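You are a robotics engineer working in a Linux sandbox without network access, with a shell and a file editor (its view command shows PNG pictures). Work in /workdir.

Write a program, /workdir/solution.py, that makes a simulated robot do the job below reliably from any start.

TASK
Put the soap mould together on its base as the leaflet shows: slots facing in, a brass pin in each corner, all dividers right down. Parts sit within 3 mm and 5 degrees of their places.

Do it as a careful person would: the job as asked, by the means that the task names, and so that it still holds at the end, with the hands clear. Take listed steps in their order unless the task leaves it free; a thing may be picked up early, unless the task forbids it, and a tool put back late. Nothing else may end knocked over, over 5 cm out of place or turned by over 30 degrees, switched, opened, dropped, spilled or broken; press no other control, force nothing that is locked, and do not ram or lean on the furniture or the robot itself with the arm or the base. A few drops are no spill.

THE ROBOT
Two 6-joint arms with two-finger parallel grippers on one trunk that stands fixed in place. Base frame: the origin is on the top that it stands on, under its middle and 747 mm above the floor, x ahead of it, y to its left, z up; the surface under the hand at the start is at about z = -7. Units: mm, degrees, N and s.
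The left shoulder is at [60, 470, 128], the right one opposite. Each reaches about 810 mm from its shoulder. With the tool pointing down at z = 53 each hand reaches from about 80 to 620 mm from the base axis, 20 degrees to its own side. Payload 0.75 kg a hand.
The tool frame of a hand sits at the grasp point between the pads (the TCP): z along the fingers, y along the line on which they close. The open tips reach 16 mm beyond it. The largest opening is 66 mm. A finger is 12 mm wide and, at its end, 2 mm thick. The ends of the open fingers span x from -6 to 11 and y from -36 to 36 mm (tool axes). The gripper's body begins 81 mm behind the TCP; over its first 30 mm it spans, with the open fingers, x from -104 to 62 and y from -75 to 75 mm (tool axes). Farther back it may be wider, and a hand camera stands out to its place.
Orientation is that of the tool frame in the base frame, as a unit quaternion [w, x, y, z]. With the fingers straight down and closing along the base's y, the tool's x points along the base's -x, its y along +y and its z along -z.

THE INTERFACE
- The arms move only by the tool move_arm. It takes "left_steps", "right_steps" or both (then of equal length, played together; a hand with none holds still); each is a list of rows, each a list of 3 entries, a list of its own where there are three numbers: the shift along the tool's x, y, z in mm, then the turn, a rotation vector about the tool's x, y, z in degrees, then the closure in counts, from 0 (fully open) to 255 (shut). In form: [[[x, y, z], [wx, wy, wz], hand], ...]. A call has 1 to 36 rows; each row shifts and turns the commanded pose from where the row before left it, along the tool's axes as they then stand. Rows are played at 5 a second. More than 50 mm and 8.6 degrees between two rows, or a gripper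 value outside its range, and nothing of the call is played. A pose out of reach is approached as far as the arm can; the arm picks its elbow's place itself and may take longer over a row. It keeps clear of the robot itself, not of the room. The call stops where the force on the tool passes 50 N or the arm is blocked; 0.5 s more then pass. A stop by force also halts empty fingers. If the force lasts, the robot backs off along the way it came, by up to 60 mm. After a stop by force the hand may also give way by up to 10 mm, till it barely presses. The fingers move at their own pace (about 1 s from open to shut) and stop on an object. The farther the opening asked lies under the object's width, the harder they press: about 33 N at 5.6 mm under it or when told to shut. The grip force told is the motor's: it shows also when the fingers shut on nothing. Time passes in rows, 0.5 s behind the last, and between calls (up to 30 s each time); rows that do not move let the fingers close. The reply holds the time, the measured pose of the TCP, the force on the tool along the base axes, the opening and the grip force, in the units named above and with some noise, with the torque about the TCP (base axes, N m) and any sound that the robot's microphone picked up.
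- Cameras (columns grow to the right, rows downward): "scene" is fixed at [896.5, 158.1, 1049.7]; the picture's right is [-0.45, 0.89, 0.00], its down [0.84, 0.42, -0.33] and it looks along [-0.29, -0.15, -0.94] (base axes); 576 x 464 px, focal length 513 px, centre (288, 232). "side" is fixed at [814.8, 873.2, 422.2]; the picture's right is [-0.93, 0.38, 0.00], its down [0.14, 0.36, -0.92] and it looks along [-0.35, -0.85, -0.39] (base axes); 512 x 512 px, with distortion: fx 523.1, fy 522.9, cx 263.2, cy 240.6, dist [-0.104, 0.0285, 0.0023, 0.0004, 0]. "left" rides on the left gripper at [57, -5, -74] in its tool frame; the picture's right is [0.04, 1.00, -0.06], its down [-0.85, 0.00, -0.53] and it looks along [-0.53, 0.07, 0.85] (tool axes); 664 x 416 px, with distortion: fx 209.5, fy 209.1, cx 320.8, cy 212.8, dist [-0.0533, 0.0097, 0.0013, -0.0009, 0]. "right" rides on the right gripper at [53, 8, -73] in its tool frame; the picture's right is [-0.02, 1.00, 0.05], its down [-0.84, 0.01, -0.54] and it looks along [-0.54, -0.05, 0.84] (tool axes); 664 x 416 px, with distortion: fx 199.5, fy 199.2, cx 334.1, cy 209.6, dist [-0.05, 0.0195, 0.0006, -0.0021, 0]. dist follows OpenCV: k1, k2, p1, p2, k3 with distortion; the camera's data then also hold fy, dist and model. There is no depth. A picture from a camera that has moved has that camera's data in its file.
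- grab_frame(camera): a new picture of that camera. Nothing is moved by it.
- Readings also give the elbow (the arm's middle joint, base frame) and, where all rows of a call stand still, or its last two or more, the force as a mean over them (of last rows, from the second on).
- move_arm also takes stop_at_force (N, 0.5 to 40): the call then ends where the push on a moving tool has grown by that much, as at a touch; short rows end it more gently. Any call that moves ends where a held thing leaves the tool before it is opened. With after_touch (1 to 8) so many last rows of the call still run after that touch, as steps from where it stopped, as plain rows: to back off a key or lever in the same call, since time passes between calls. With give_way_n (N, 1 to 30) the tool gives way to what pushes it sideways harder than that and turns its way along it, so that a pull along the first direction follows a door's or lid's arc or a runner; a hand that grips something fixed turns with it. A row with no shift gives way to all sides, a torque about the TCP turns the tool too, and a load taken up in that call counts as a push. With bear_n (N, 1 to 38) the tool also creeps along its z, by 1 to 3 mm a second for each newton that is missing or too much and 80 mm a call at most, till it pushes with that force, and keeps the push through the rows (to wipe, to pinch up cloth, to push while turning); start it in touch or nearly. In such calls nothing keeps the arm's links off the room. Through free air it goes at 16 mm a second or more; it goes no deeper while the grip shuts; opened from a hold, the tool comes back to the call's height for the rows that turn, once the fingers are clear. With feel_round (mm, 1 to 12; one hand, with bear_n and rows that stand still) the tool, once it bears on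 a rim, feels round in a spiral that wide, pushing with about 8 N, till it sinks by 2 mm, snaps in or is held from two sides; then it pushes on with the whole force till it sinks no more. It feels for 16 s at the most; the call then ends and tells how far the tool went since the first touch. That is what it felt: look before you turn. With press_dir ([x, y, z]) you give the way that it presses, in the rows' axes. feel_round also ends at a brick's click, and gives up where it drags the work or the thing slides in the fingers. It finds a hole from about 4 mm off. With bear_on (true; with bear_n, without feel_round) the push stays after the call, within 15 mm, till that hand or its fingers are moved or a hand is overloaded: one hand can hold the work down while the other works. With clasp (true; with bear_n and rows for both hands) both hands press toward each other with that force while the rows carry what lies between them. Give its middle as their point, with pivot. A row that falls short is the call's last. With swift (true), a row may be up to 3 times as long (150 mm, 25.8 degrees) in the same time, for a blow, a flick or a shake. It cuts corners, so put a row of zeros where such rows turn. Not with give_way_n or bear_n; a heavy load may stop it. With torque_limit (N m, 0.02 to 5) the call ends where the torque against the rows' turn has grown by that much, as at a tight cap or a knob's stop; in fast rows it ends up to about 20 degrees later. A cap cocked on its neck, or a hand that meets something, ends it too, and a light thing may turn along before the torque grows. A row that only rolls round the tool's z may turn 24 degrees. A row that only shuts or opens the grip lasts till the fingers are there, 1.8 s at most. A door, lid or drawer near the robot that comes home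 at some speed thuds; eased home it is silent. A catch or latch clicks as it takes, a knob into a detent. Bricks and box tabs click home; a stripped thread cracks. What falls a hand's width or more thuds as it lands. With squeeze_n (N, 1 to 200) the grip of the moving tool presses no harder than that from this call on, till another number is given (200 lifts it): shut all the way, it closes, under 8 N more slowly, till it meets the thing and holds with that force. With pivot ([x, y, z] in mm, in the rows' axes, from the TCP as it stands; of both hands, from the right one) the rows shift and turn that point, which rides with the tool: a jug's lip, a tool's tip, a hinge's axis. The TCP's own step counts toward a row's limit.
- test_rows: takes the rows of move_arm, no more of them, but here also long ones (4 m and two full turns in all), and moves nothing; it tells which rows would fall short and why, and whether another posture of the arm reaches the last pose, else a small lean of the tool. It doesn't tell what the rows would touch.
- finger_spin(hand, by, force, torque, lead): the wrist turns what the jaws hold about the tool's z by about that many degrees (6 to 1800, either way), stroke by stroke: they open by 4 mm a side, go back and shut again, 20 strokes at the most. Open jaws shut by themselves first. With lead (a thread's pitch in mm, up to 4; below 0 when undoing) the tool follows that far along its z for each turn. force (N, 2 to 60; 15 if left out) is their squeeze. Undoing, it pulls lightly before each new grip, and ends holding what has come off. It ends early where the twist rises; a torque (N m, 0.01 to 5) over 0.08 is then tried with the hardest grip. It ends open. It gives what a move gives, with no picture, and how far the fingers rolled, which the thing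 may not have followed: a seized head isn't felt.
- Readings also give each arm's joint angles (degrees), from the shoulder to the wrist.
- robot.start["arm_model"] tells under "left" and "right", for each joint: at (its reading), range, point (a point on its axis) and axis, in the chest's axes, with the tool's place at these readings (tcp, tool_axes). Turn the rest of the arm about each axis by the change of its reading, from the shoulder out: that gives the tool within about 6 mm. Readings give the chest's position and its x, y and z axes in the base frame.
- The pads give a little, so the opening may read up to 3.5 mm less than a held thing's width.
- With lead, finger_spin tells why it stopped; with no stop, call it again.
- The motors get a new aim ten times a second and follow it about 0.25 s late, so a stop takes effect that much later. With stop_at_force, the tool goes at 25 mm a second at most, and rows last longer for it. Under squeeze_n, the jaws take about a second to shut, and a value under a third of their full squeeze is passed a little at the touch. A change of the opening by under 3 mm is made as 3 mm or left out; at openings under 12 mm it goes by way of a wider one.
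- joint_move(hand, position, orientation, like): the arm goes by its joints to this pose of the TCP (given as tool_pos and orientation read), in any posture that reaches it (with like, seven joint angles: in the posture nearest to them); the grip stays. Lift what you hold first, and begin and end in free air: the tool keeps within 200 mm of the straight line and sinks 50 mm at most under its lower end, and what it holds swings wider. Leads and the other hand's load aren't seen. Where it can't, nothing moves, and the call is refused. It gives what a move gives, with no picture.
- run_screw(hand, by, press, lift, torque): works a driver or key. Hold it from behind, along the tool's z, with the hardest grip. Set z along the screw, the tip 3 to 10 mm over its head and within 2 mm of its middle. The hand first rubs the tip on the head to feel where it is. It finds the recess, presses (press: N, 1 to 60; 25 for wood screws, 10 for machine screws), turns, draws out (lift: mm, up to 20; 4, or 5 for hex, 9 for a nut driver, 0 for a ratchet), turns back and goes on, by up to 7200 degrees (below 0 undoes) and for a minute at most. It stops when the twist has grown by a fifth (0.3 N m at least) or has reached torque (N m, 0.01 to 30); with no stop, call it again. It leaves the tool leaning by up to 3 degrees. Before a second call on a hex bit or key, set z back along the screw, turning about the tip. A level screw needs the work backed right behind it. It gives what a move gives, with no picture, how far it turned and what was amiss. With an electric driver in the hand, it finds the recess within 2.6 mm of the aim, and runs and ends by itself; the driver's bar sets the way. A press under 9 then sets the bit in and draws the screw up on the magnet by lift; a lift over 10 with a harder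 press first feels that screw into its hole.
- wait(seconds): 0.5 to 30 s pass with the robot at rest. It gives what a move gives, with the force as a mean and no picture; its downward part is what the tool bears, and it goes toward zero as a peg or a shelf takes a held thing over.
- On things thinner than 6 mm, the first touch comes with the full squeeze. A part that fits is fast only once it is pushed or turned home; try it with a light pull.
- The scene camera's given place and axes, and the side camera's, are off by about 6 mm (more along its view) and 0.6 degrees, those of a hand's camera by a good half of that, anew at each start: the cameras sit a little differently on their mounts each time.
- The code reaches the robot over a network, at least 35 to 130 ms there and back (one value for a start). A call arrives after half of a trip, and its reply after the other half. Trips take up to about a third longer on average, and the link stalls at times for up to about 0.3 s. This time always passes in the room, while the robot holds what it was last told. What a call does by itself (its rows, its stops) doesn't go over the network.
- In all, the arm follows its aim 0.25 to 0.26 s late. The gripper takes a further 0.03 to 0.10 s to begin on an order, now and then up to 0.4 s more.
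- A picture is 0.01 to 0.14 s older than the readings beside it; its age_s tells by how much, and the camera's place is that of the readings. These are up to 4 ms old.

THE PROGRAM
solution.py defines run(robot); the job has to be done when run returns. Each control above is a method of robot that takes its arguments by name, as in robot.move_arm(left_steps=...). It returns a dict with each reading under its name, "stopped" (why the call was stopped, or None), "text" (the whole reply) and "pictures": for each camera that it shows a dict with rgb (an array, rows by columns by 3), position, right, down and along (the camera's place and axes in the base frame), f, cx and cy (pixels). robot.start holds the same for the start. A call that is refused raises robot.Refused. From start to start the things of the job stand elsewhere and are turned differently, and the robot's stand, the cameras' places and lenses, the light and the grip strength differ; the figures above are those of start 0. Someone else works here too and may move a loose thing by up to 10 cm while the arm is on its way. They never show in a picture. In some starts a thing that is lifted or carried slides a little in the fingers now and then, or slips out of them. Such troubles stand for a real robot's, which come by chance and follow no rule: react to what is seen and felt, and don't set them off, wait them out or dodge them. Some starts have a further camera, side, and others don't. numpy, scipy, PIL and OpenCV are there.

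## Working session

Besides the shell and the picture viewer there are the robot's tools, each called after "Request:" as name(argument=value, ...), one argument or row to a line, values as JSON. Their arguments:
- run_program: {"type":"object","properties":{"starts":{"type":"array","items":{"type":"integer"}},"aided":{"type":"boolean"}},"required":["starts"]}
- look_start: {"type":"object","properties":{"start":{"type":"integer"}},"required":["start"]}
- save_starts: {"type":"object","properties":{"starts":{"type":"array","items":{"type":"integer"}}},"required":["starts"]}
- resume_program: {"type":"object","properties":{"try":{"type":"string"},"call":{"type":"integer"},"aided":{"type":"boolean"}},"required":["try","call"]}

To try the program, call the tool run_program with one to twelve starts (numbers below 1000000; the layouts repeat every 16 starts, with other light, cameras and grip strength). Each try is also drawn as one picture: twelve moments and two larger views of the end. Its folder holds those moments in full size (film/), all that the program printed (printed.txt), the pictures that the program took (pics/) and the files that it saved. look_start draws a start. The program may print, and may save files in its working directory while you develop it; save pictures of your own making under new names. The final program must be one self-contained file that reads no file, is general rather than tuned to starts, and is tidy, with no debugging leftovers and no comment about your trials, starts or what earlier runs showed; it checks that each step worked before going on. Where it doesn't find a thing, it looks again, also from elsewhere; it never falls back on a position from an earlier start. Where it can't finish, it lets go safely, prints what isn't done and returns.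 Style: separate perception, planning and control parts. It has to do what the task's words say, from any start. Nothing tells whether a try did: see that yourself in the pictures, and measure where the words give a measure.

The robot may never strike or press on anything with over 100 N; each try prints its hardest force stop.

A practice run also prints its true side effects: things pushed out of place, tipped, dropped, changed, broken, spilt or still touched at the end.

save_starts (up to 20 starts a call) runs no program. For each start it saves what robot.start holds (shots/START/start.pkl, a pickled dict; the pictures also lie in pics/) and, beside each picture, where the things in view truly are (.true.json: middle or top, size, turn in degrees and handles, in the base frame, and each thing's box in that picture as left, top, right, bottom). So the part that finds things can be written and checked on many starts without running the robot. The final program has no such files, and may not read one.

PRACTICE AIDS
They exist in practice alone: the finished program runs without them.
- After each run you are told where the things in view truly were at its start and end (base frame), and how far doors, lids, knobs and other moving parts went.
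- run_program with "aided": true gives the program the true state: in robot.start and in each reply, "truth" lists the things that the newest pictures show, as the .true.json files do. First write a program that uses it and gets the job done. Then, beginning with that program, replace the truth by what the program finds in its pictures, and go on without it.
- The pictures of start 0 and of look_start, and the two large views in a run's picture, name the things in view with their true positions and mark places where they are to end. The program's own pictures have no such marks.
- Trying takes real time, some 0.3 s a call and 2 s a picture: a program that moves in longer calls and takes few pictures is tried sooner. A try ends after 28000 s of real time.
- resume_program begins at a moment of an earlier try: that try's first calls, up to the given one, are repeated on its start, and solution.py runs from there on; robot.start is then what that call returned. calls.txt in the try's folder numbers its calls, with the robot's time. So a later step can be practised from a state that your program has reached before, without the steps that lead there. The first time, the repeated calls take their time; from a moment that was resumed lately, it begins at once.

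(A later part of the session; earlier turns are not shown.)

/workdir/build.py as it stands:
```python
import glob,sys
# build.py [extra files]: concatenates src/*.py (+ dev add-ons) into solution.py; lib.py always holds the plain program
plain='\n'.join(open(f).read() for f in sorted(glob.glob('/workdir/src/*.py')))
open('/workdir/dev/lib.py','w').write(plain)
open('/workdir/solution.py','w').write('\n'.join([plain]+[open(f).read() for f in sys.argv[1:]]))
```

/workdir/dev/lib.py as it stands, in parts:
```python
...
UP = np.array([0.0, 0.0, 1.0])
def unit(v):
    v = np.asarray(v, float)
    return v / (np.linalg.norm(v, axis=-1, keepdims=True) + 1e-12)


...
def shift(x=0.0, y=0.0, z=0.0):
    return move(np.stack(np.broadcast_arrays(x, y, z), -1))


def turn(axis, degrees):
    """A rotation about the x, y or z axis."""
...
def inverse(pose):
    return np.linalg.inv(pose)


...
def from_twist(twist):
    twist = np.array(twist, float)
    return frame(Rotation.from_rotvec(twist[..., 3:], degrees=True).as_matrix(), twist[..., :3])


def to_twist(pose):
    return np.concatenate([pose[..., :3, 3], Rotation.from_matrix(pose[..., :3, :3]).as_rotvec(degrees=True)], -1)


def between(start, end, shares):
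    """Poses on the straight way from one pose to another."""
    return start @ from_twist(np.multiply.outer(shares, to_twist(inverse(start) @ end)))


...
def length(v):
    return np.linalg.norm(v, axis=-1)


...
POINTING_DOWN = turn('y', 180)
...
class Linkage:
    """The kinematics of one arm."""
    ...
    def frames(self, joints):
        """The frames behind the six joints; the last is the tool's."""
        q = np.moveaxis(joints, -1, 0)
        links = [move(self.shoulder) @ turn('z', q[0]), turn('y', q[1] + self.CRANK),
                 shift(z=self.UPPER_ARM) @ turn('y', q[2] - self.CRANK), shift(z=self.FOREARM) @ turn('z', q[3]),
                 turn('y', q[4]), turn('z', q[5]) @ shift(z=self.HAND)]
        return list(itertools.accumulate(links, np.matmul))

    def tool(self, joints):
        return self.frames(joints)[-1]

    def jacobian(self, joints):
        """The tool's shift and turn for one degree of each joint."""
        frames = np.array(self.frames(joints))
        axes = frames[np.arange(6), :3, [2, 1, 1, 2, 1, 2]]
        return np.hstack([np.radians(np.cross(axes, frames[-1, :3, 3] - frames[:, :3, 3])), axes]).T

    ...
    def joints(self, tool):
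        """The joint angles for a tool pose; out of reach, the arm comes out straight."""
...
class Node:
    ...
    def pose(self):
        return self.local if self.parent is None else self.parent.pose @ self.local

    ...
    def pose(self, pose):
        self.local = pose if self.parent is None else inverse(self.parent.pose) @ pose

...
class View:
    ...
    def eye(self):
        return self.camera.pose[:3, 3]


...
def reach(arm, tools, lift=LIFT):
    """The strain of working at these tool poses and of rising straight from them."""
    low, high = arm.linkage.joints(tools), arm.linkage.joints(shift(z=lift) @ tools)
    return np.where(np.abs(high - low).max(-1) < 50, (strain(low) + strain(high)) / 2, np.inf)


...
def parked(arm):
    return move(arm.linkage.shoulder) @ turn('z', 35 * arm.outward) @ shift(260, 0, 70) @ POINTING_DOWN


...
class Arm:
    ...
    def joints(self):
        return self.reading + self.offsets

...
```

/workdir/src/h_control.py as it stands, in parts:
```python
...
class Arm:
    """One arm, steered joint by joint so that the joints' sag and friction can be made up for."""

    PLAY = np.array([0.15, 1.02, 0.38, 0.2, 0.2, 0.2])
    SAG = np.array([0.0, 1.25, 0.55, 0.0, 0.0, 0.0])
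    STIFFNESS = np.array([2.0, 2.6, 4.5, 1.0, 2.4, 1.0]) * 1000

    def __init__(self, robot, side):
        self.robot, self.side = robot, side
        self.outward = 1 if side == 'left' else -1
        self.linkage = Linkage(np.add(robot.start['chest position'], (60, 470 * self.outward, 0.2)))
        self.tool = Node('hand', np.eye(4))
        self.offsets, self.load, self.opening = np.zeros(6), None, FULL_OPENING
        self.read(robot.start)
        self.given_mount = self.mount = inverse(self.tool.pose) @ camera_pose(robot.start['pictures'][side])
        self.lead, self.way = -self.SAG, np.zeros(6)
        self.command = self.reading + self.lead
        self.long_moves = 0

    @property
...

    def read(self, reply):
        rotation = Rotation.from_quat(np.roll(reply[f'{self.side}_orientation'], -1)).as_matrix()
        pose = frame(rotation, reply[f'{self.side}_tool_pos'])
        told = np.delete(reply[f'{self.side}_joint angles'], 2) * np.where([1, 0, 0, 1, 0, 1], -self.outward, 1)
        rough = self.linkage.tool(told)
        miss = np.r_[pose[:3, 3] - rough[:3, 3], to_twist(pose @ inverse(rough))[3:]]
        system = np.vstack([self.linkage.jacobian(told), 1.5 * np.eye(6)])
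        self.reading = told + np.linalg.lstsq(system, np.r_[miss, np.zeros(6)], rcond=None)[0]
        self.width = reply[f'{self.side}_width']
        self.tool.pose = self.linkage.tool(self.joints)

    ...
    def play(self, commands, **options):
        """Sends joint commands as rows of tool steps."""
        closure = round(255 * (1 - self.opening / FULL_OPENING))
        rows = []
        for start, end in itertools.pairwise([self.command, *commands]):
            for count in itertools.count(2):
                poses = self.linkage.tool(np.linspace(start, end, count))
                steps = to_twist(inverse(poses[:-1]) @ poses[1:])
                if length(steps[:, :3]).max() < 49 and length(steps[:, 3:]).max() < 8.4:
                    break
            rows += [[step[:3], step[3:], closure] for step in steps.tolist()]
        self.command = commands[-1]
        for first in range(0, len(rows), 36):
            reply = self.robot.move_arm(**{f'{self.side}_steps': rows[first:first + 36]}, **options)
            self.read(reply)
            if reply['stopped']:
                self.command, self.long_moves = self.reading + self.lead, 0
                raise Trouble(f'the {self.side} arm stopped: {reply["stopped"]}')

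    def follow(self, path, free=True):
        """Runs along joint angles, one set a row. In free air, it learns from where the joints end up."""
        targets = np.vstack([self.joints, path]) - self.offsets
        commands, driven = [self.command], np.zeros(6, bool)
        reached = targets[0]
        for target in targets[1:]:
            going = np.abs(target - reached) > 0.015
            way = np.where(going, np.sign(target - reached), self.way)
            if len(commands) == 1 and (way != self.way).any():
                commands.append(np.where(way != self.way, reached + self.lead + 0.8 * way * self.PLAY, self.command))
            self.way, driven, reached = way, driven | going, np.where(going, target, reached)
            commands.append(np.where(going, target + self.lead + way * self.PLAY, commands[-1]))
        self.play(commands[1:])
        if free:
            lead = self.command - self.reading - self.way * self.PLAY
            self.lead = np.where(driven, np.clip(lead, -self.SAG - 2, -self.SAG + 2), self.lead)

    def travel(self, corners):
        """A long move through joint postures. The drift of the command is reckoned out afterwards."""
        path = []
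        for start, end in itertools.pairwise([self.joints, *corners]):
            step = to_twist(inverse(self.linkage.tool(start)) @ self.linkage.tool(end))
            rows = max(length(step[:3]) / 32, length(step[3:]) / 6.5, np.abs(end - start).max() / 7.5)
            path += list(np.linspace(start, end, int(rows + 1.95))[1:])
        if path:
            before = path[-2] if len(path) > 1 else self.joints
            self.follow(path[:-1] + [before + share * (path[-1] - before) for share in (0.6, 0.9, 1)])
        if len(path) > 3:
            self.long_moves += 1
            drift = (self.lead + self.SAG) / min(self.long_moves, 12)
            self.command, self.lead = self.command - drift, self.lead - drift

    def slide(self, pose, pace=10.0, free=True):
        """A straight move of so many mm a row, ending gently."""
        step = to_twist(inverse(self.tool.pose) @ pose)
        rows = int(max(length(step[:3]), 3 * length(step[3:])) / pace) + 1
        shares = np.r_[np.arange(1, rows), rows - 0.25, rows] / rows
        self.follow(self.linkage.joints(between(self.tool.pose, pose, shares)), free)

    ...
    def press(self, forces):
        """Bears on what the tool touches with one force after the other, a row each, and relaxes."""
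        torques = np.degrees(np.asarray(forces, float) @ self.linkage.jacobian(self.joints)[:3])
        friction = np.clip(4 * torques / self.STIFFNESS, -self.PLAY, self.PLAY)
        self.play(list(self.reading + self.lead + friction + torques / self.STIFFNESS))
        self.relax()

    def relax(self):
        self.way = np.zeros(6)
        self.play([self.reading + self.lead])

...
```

View /workdir/v/a.png

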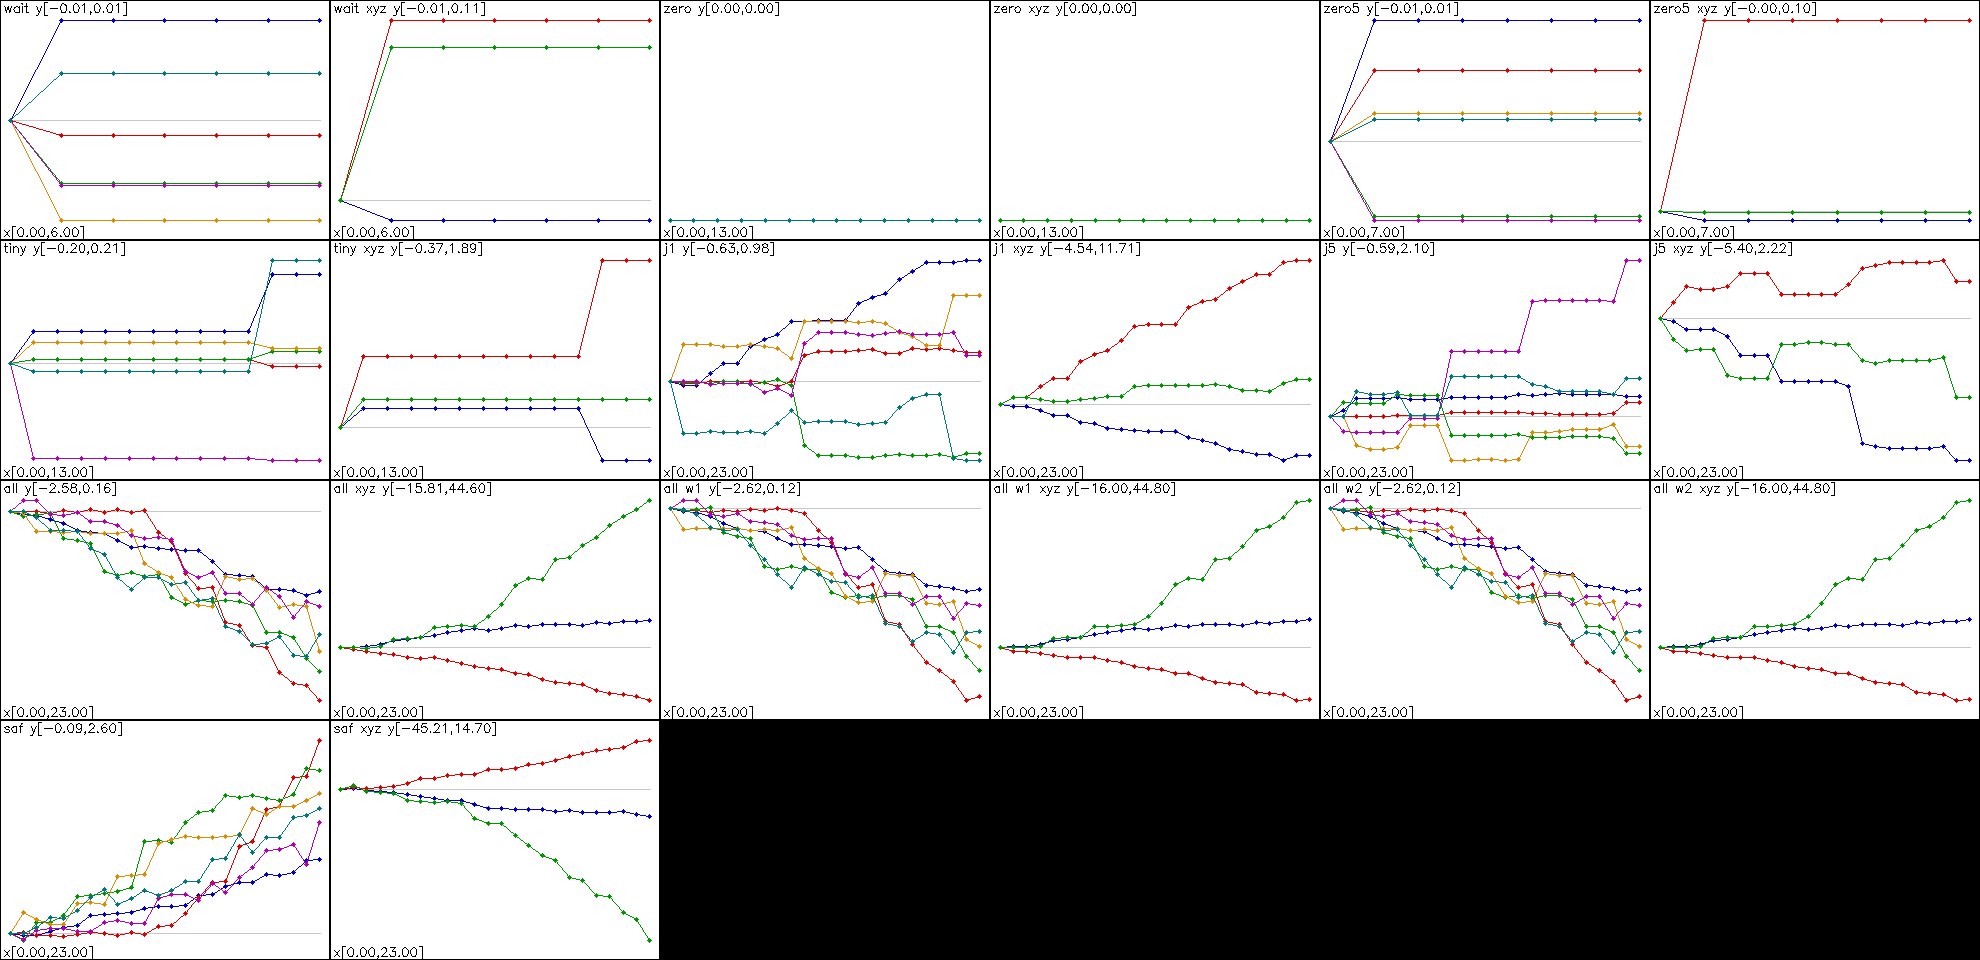

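```bash
cd /workdir
cat > dev/fitctl2.py <<'E'
from lib import *
import pickle
from kin import joints
np.set_printoptions(precision=2,suppress=True,linewidth=200)
D=[]
for st in(0,3,15):
  L=pickle.load(open(f'runs/008_start{st}/log.pkl','rb')); d0=pickle.load(open(f'shots/{st}/start.pkl','rb'))
  for h in('left','right'):
    K=Linkage([60,470 if h=='left' else -470,127.9])
    E=[e for e in L if h in e['qc']]; C=np.array([e['qc'][h] for e in E]); Q=np.array([joints(e['r'],h) for e in E]); dq=np.diff(C,axis=0)
    F=K.frames(Q[1:]); out=F[0][:,:3,0]; r=np.array([((F[i][:,:3,3]-K.shoulder)*out).sum(1) for i in(2,3,5)]).T
    J=np.array([K.jacobian(q)[2] for q in Q[1:]])*-57.3
    D.append((K,K.tool(joints(d0,h)),C[1:],Q[1:],np.sign(dq),np.abs(dq)>2,r,J))
def res(x,per=None):
    out=[]
    for i,(K,T0,C,Q,sg,ok,r,J) in enumerate(D):
        c=K.joints(T0@from_twist(x[20+6*i:26+6*i])@inverse(T0)@K.tool(C))
        sag=np.zeros_like(Q); sag[:,1]=(x[0]*r[:,0]+x[1]*(r[:,1]-r[:,0])+x[2]*(r[:,2]-r[:,1]))/1000; sag[:,2]=(x[3]*(r[:,1]-r[:,0])+x[4]*(r[:,2]-r[:,1]))/1000; sag[:,3]=x[5]*J[:,3]/1000; sag[:,4]=x[6]*J[:,4]/1000
        play=x[7:13]+np.abs(sag)*x[13]
        e=(Q-c+sg*play-sag)*ok; out.append(e.ravel())
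        if per: print(' extra play',-(e*sg).sum(0)/ok.sum(0),'res',e.std(0),'C',x[20+6*i:26+6*i])
    return np.r_[np.concatenate(out),x[14:]*.02]
o=least_squares(res,np.r_[np.ones(14)*.3,np.zeros(42)],loss='soft_l1',f_scale=.2); print(o.x[:14]); res(o.x,1)
E
python dev/fitctl2.py
```

```text
[3.81 2.77 0.29 1.51 0.92 1.8  0.65 0.16 0.51 0.2  0.16 0.18 0.24 0.4 ]
 extra play [-0.02  0.03 -0.04 -0.01  0.03  0.03] res [0.06 0.14 0.25 0.12 0.18 0.17] C [ 0.16 -0.21 -9.61  0.86 -1.09 -0.13]
 extra play [ 0.01 -0.05 -0.01 -0.08 -0.02 -0.  ] res [0.05 0.08 0.13 0.12 0.13 0.12] C [  0.84  -1.35 -11.3   -1.27  -0.97   0.06]
 extra play [ 0.02  0.02 -0.    0.09 -0.02  0.  ] res [0.04 0.11 0.18 0.13 0.14 0.16] C [ 1.02  0.43 -5.93  0.63 -0.94 -0.02]
 extra play [-0.03 -0.03 -0.03  0.01  0.02 -0.01] res [0.05 0.09 0.12 0.12 0.12 0.15] C [-0.56  0.57 -6.73  0.47 -1.04  0.  ]
 extra play [ 0.01  0.07  0.08  0.04 -0.03 -0.04] res [0.05 0.12 0.23 0.11 0.17 0.15] C [ 0.27 -0.62 -8.17  0.54 -1.21  0.06]
 extra play [ 0.01 -0.03  0.04 -0.03  0.03 -0.  ] res [0.05 0.08 0.13 0.14 0.13 0.12] C [  0.49  -1.5  -12.7   -1.26  -0.92   0.06]
```

```bash
cd /workdir && ls src dev && python - <<'E'
s=open('src/h_control.py').read()
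a=s.index("    PLAY = np.array"); b=s.index("    STIFFNESS")
s=s[:a]+s[b:]
s=s.replace("""        self.lead, self.way = -self.SAG, np.zeros(6)
        self.command = self.reading + self.lead
        self.long_moves = 0
""","""        self.drift, self.way = np.zeros(6), np.zeros(6)
        self.command = self.aim(self.reading, 0)
        self.long_moves = 0
""")
s=s.replace("""    def read(self, reply):""","""    def aim(self, reading, way):
        \"\"\"The command under which the joints, turning this way, come to rest at a reading.\"\"\"
        frames = self.linkage.frames(reading)
        upper, fore, hand = np.diff([frames[k][:3, 3] @ frames[0][:3, 0] for k in (0, 2, 3, 5)]) / 1000
        lever = np.cross(frames[5][:3, 3] - frames[3][:3, 3], -UP) / 1000
        sag = np.array([0, 3.8 * upper + 2.8 * fore + 0.3 * hand, 1.5 * fore + 0.9 * hand,
                        1.8 * lever @ frames[3][:3, 2], 0.65 * lever @ frames[4][:3, 1], 0])
        return reading + self.drift - sag + way * (self.FRICTION + 0.4 * np.abs(sag))

    def read(self, reply):""")
s=s.replace("    STIFFNESS = np.array","    FRICTION = np.array([0.15, 0.51, 0.18, 0.14, 0.17, 0.2])\n    STIFFNESS = np.array")
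s=s.replace("self.command, self.long_moves = self.reading + self.lead, 0","self.command, self.long_moves = self.aim(self.reading, 0), 0")
a=s.index("    def follow("); b=s.index("    def travel(")
s=s[:a]+'''    def follow(self, path, learning=0.35):
        """Runs along joint angles, one set a row, and learns from where the joints end up."""
        commands, driven, reached = [self.command], np.zeros(6, bool), self.reading
        for target in np.asarray(path) - self.offsets:
            going = np.abs(target - reached) > 0.02
            way = np.where(going, np.sign(target - reached), self.way)
            if len(commands) == 1 and (way != self.way).any():
                commands.append(np.where(way != self.way, self.aim(reached, 0.7 * way), self.command))
            self.way, driven, reached = way, driven | going, np.where(going, target, reached)
            commands.append(np.where(going, self.aim(target, way), commands[-1]))
        self.play(commands[1:])
        self.drift = self.drift + learning * driven * (self.command - self.aim(self.reading, self.way))

'''+s[b:]
a=s.index("        if path:\n"); b=s.index("    def slide(")
s=s[:a]+'''        if path:
            before = path[-2] if len(path) > 1 else self.joints
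            self.follow(path[:-1] + [before + share * (path[-1] - before) for share in (0.6, 0.9, 1)], 0)
        if len(path) > 3:
            self.drift = np.zeros(6)
            surprise = self.command - self.aim(self.reading, self.way)
            self.long_moves = 1 if np.abs(surprise[[0, 1, 2, 4]]).max() > 0.9 else self.long_moves + 1
            self.command = self.command - surprise / min(self.long_moves, 8)
            self.drift = 0.4 * (self.command - self.aim(self.reading, self.way))

'''+s[b:]
s=s.replace("between(self.tool.pose, pose, shares)), free)","between(self.tool.pose, pose, shares)), 0.35 * free)")
s=s.replace("""        friction = np.clip(4 * torques / self.STIFFNESS, -self.PLAY, self.PLAY)
        self.play(list(self.reading + self.lead + friction + torques / self.STIFFNESS))""","""        self.play([self.aim(self.reading, np.clip(8 * twist, -1, 1)) + twist for twist in torques / self.STIFFNESS])""")
s=s.replace("self.play([self.reading + self.lead])","self.play([self.aim(self.reading, 0)])")
open('src/h_control.py','w').write(s)
E
cat > dev/z_ctl.py <<'E'
import pickle
np.set_printoptions(precision=2,suppress=True,linewidth=200)
def run(robot):
    a=Arm(robot,'right'); a.travel([a.linkage.joints(parked(a))]); D={}; rng=np.random.default_rng(int(robot.start['right_tool_pos'][0]*10)%1000)
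    def err(T):
        d=a.tool.pose[:3,3]-T[:3,3]; r=unit((T[:3,3]-a.linkage.shoulder)*[1,1,0]); return np.r_[d@r,d@np.cross(UP,r),d[2],length(to_twist(inverse(T)@a.tool.pose)[3:])]
    def rec(k,T): D.setdefault(k,[]).append(err(T))
    for i in range(14):
        while True:
            T=shift(rng.uniform(400,560),rng.uniform(-200,0),200)@turn('z',rng.uniform(0,360))@turn('y',rng.uniform(-40,40))@POINTING_DOWN
            if reach(a,T,30)<.5: break
        H=shift(z=25)@T; a.travel([a.linkage.joints(H)]); rec('travel',H)
        a.slide(T,4); rec('C 25 straight',T)
        H=shift(z=7)@T
        for k in range(4): a.slide(H); rec(f'settle{k}',H)
        if i%2: S=a.tool.pose; a.slide(shift(z=-7)@S,3); rec('A rel straight',shift(z=-7)@S)
        else:
            S=a.tool.pose; a.relax(); rec('relax',S); q=a.joints+np.eye(6)[1]*-7/a.linkage.jacobian(a.joints)[2,1]; a.follow(np.linspace(a.joints,q,4)[1:]); rec('B rel J2',a.linkage.tool(q))
    for k,v in D.items(): print(k,len(v),'mean',np.mean(v,0),'rms',np.sqrt(np.mean(np.square(v),0)))
E
python build.py dev/z_ctl.py
```

```text
dev:
__pycache__
colstats.py
fitctl.py
fitctl2.py
fitfinger.py
fitgeo.py
fitgeo2.py
fitkin.py
kin.py
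lib.py
ortho.py
pincases.py
plot.py
pshapes.py
t_cal.py
t_ctl.py
t_mask.py
truth.py
z_ctl.py
z_probe.py

src:
__pycache__
a_geometry.py
b_models.py
c_vision.py
d_calibration.py
f_world.py
g_planning.py
h_control.py
```

Request:
run_program(
  starts=[3,9],
  aided=true,
)

```text
start 3: the program ran to its end; ended at 200 s after 107 calls; force stops 0; side effects: none; picture: runs/013_start3/film.png
truly, at the start (base frame, mm): soap mould base middle [499.0, 31.0, 10.0], turned 158.0 degrees; long mould wall middle [496.0, -335.0, 24.0], turned -5.0 degrees; short mould wall middle [507.0, -200.0, 24.0], turned -5.0 degrees; long mould wall middle [500.0, -290.0, 24.0], turned -5.0 degrees; short mould wall middle [511.0, -154.0, 24.0], turned -5.0 degrees; long divider middle [504.0, -245.0, 22.0], turned -5.0 degrees; cross divider middle [331.0, 296.0, 31.0], turned 120.0 degrees; brass corner pin middle [581.0, 269.0, -3.0], turned 53.0 degrees; cross divider middle [370.0, 313.0, 31.0], turned 100.0 degrees; brass corner pin middle [513.0, 316.0, 36.0], turned 82.0 degrees; cross divider middle [411.0, 320.0, 31.0], turned -80.0 degrees; brass corner pin middle [504.0, 362.0, 36.0], turned 100.0 degrees; cross divider middle [441.0, 319.0, 31.0], turned -78.0 degrees; brass corner pin middle [496.0, 406.0, 36.0], turned 46.0 degrees; divider board middle [421.0, 322.0, 10.0], turned 100.0 degrees
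truly, at the end (base frame, mm): soap mould base middle [499.0, 31.0, 10.0], turned 158.0 degrees; long mould wall middle [496.0, -335.0, 24.0], turned -5.0 degrees; short mould wall middle [507.0, -200.0, 24.0], turned -5.0 degrees; long mould wall middle [500.0, -290.0, 24.0], turned -5.0 degrees; short mould wall middle [511.0, -154.0, 24.0], turned -5.0 degrees; long divider middle [504.0, -245.0, 22.0], turned -5.0 degrees; cross divider middle [331.0, 296.0, 31.0], turned 120.0 degrees; brass corner pin middle [581.0, 269.0, -3.0], turned 53.0 degrees; cross divider middle [370.0, 313.0, 31.0], turned 100.0 degrees; brass corner pin middle [513.0, 316.0, 36.0], turned 82.0 degrees; cross divider middle [411.0, 320.0, 31.0], turned -80.0 degrees; brass corner pin middle [504.0, 362.0, 36.0], turned 100.0 degrees; cross divider middle [441.0, 319.0, 31.0], turned -78.0 degrees; brass corner pin middle [496.0, 406.0, 36.0], turned 46.0 degrees; mould wall board middle [504.0, -245.0, 4.0], turned 85.0 degrees; soap mould leaflet middle [178.0, -103.0, 124.0], turned 94.0 degrees
travel 14 mean [-0.02 -0.15 -0.38  0.31] rms [0.64 0.61 0.74 0.33]
C 25 straight 14 mean [0.07 0.28 0.36 0.28] rms [0.38 0.95 0.88 0.28]
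settle0 14 mean [-0.04  0.28 -0.63  0.23] rms [0.42 0.52 0.85 0.24]
settle1 14 mean [ 0.05 -0.29  0.19  0.27] rms [0.57 0.64 1.07 0.29]
settle2 14 mean [-0.08  0.21  0.04  0.26] rms [0.86 0.37 0.92 0.3 ]
settle3 14 mean [-0.21  0.07 -0.09  0.26] rms [0.57 0.46 0.9  0.28]
relax 7 mean [-0.05  0.07  0.24  0.14] rms [0.29 0.29 0.95 0.16]
B rel J2 7 mean [ 0.14 -0.22 -0.21  0.15] rms [0.24 0.4  1.29 0.18]
A rel straight 7 mean [-0.06 -0.2  -0.05  0.28] rms [0.25 0.51 1.32 0.3 ]

start 9: the program ran to its end; ended at 203 s after 107 calls; force stops 0; side effects: none; picture: runs/013_start9/film.png
truly, at the start (base frame, mm): soap mould base middle [448.0, 0.0, 15.0], turned 87.0 degrees; long mould wall middle [435.0, -391.0, 29.0], turned -7.0 degrees; short mould wall middle [442.0, -253.0, 29.0], turned -6.0 degrees; long mould wall middle [432.0, -344.0, 29.0], turned -6.0 degrees; short mould wall middle [447.0, -207.0, 29.0], turned -6.0 degrees; long divider middle [437.0, -304.0, 27.0], turned -13.0 degrees; cross divider middle [417.0, 338.0, 35.0], turned -102.0 degrees; brass corner pin middle [701.0, 209.0, 2.0], turned -9.0 degrees; cross divider middle [453.0, 326.0, 35.0], turned -114.0 degrees; brass corner pin middle [601.0, 244.0, 41.0], turned 34.0 degrees; cross divider middle [509.0, 293.0, 35.0], turned 75.0 degrees; brass corner pin middle [587.0, 290.0, 13.0], turned 169.0 degrees; cross divider middle [549.0, 283.0, 35.0], turned 75.0 degrees; brass corner pin middle [624.0, 337.0, 41.0], turned 75.0 degrees; soap mould leaflet middle [187.0, -29.0, 128.0], turned 86.0 degrees; divider board middle [519.0, 291.0, 15.0], turned 75.0 degrees
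truly, at the end (base frame, mm): soap mould base middle [448.0, 0.0, 15.0], turned 87.0 degrees; long mould wall middle [435.0, -391.0, 29.0], turned -7.0 degrees; short mould wall middle [442.0, -253.0, 29.0], turned -6.0 degrees; long mould wall middle [432.0, -344.0, 29.0], turned -6.0 degrees; short mould wall middle [447.0, -207.0, 29.0], turned -6.0 degrees; long divider middle [437.0, -304.0, 27.0], turned -13.0 degrees; cross divider middle [417.0, 338.0, 35.0], turned -102.0 degrees; brass corner pin middle [701.0, 209.0, 2.0], turned -9.0 degrees; cross divider middle [453.0, 326.0, 35.0], turned -114.0 degrees; brass corner pin middle [601.0, 244.0, 41.0], turned 34.0 degrees; cross divider middle [509.0, 293.0, 35.0], turned 75.0 degrees; brass corner pin middle [587.0, 290.0, 13.0], turned 169.0 degrees; cross divider middle [549.0, 283.0, 35.0], turned 75.0 degrees; brass corner pin middle [624.0, 337.0, 41.0], turned 75.0 degrees; mould wall board middle [437.0, -298.0, 8.0], turned 84.0 degrees; soap mould leaflet middle [187.0, -29.0, 128.0], turned 86.0 degrees
travel 14 mean [ 0.07 -0.35  0.02  0.36] rms [0.66 0.91 1.2  0.38]
C 25 straight 14 mean [-0.5  -0.11 -0.08  0.23] rms [0.74 0.49 0.59 0.26]
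settle0 14 mean [ 0.04 -0.35 -0.16  0.24] rms [0.47 0.8  0.96 0.25]
settle1 14 mean [ 0.03 -0.2   0.33  0.24] rms [0.5  0.83 0.79 0.26]
settle2 14 mean [-0.12  0.03 -0.54  0.24] rms [0.46 0.58 1.1  0.25]
settle3 14 mean [-0.1   0.11  0.07  0.28] rms [0.65 0.53 1.63 0.34]
relax 7 mean [ 0.09 -0.05 -0.02  0.15] rms [0.17 0.44 0.27 0.17]
B rel J2 7 mean [-0.15 -0.19  0.21  0.21] rms [0.39 0.39 1.39 0.23]
A rel straight 7 mean [-0.31  0.22 -0.37  0.23] rms [0.71 0.57 1.17 0.24]
```

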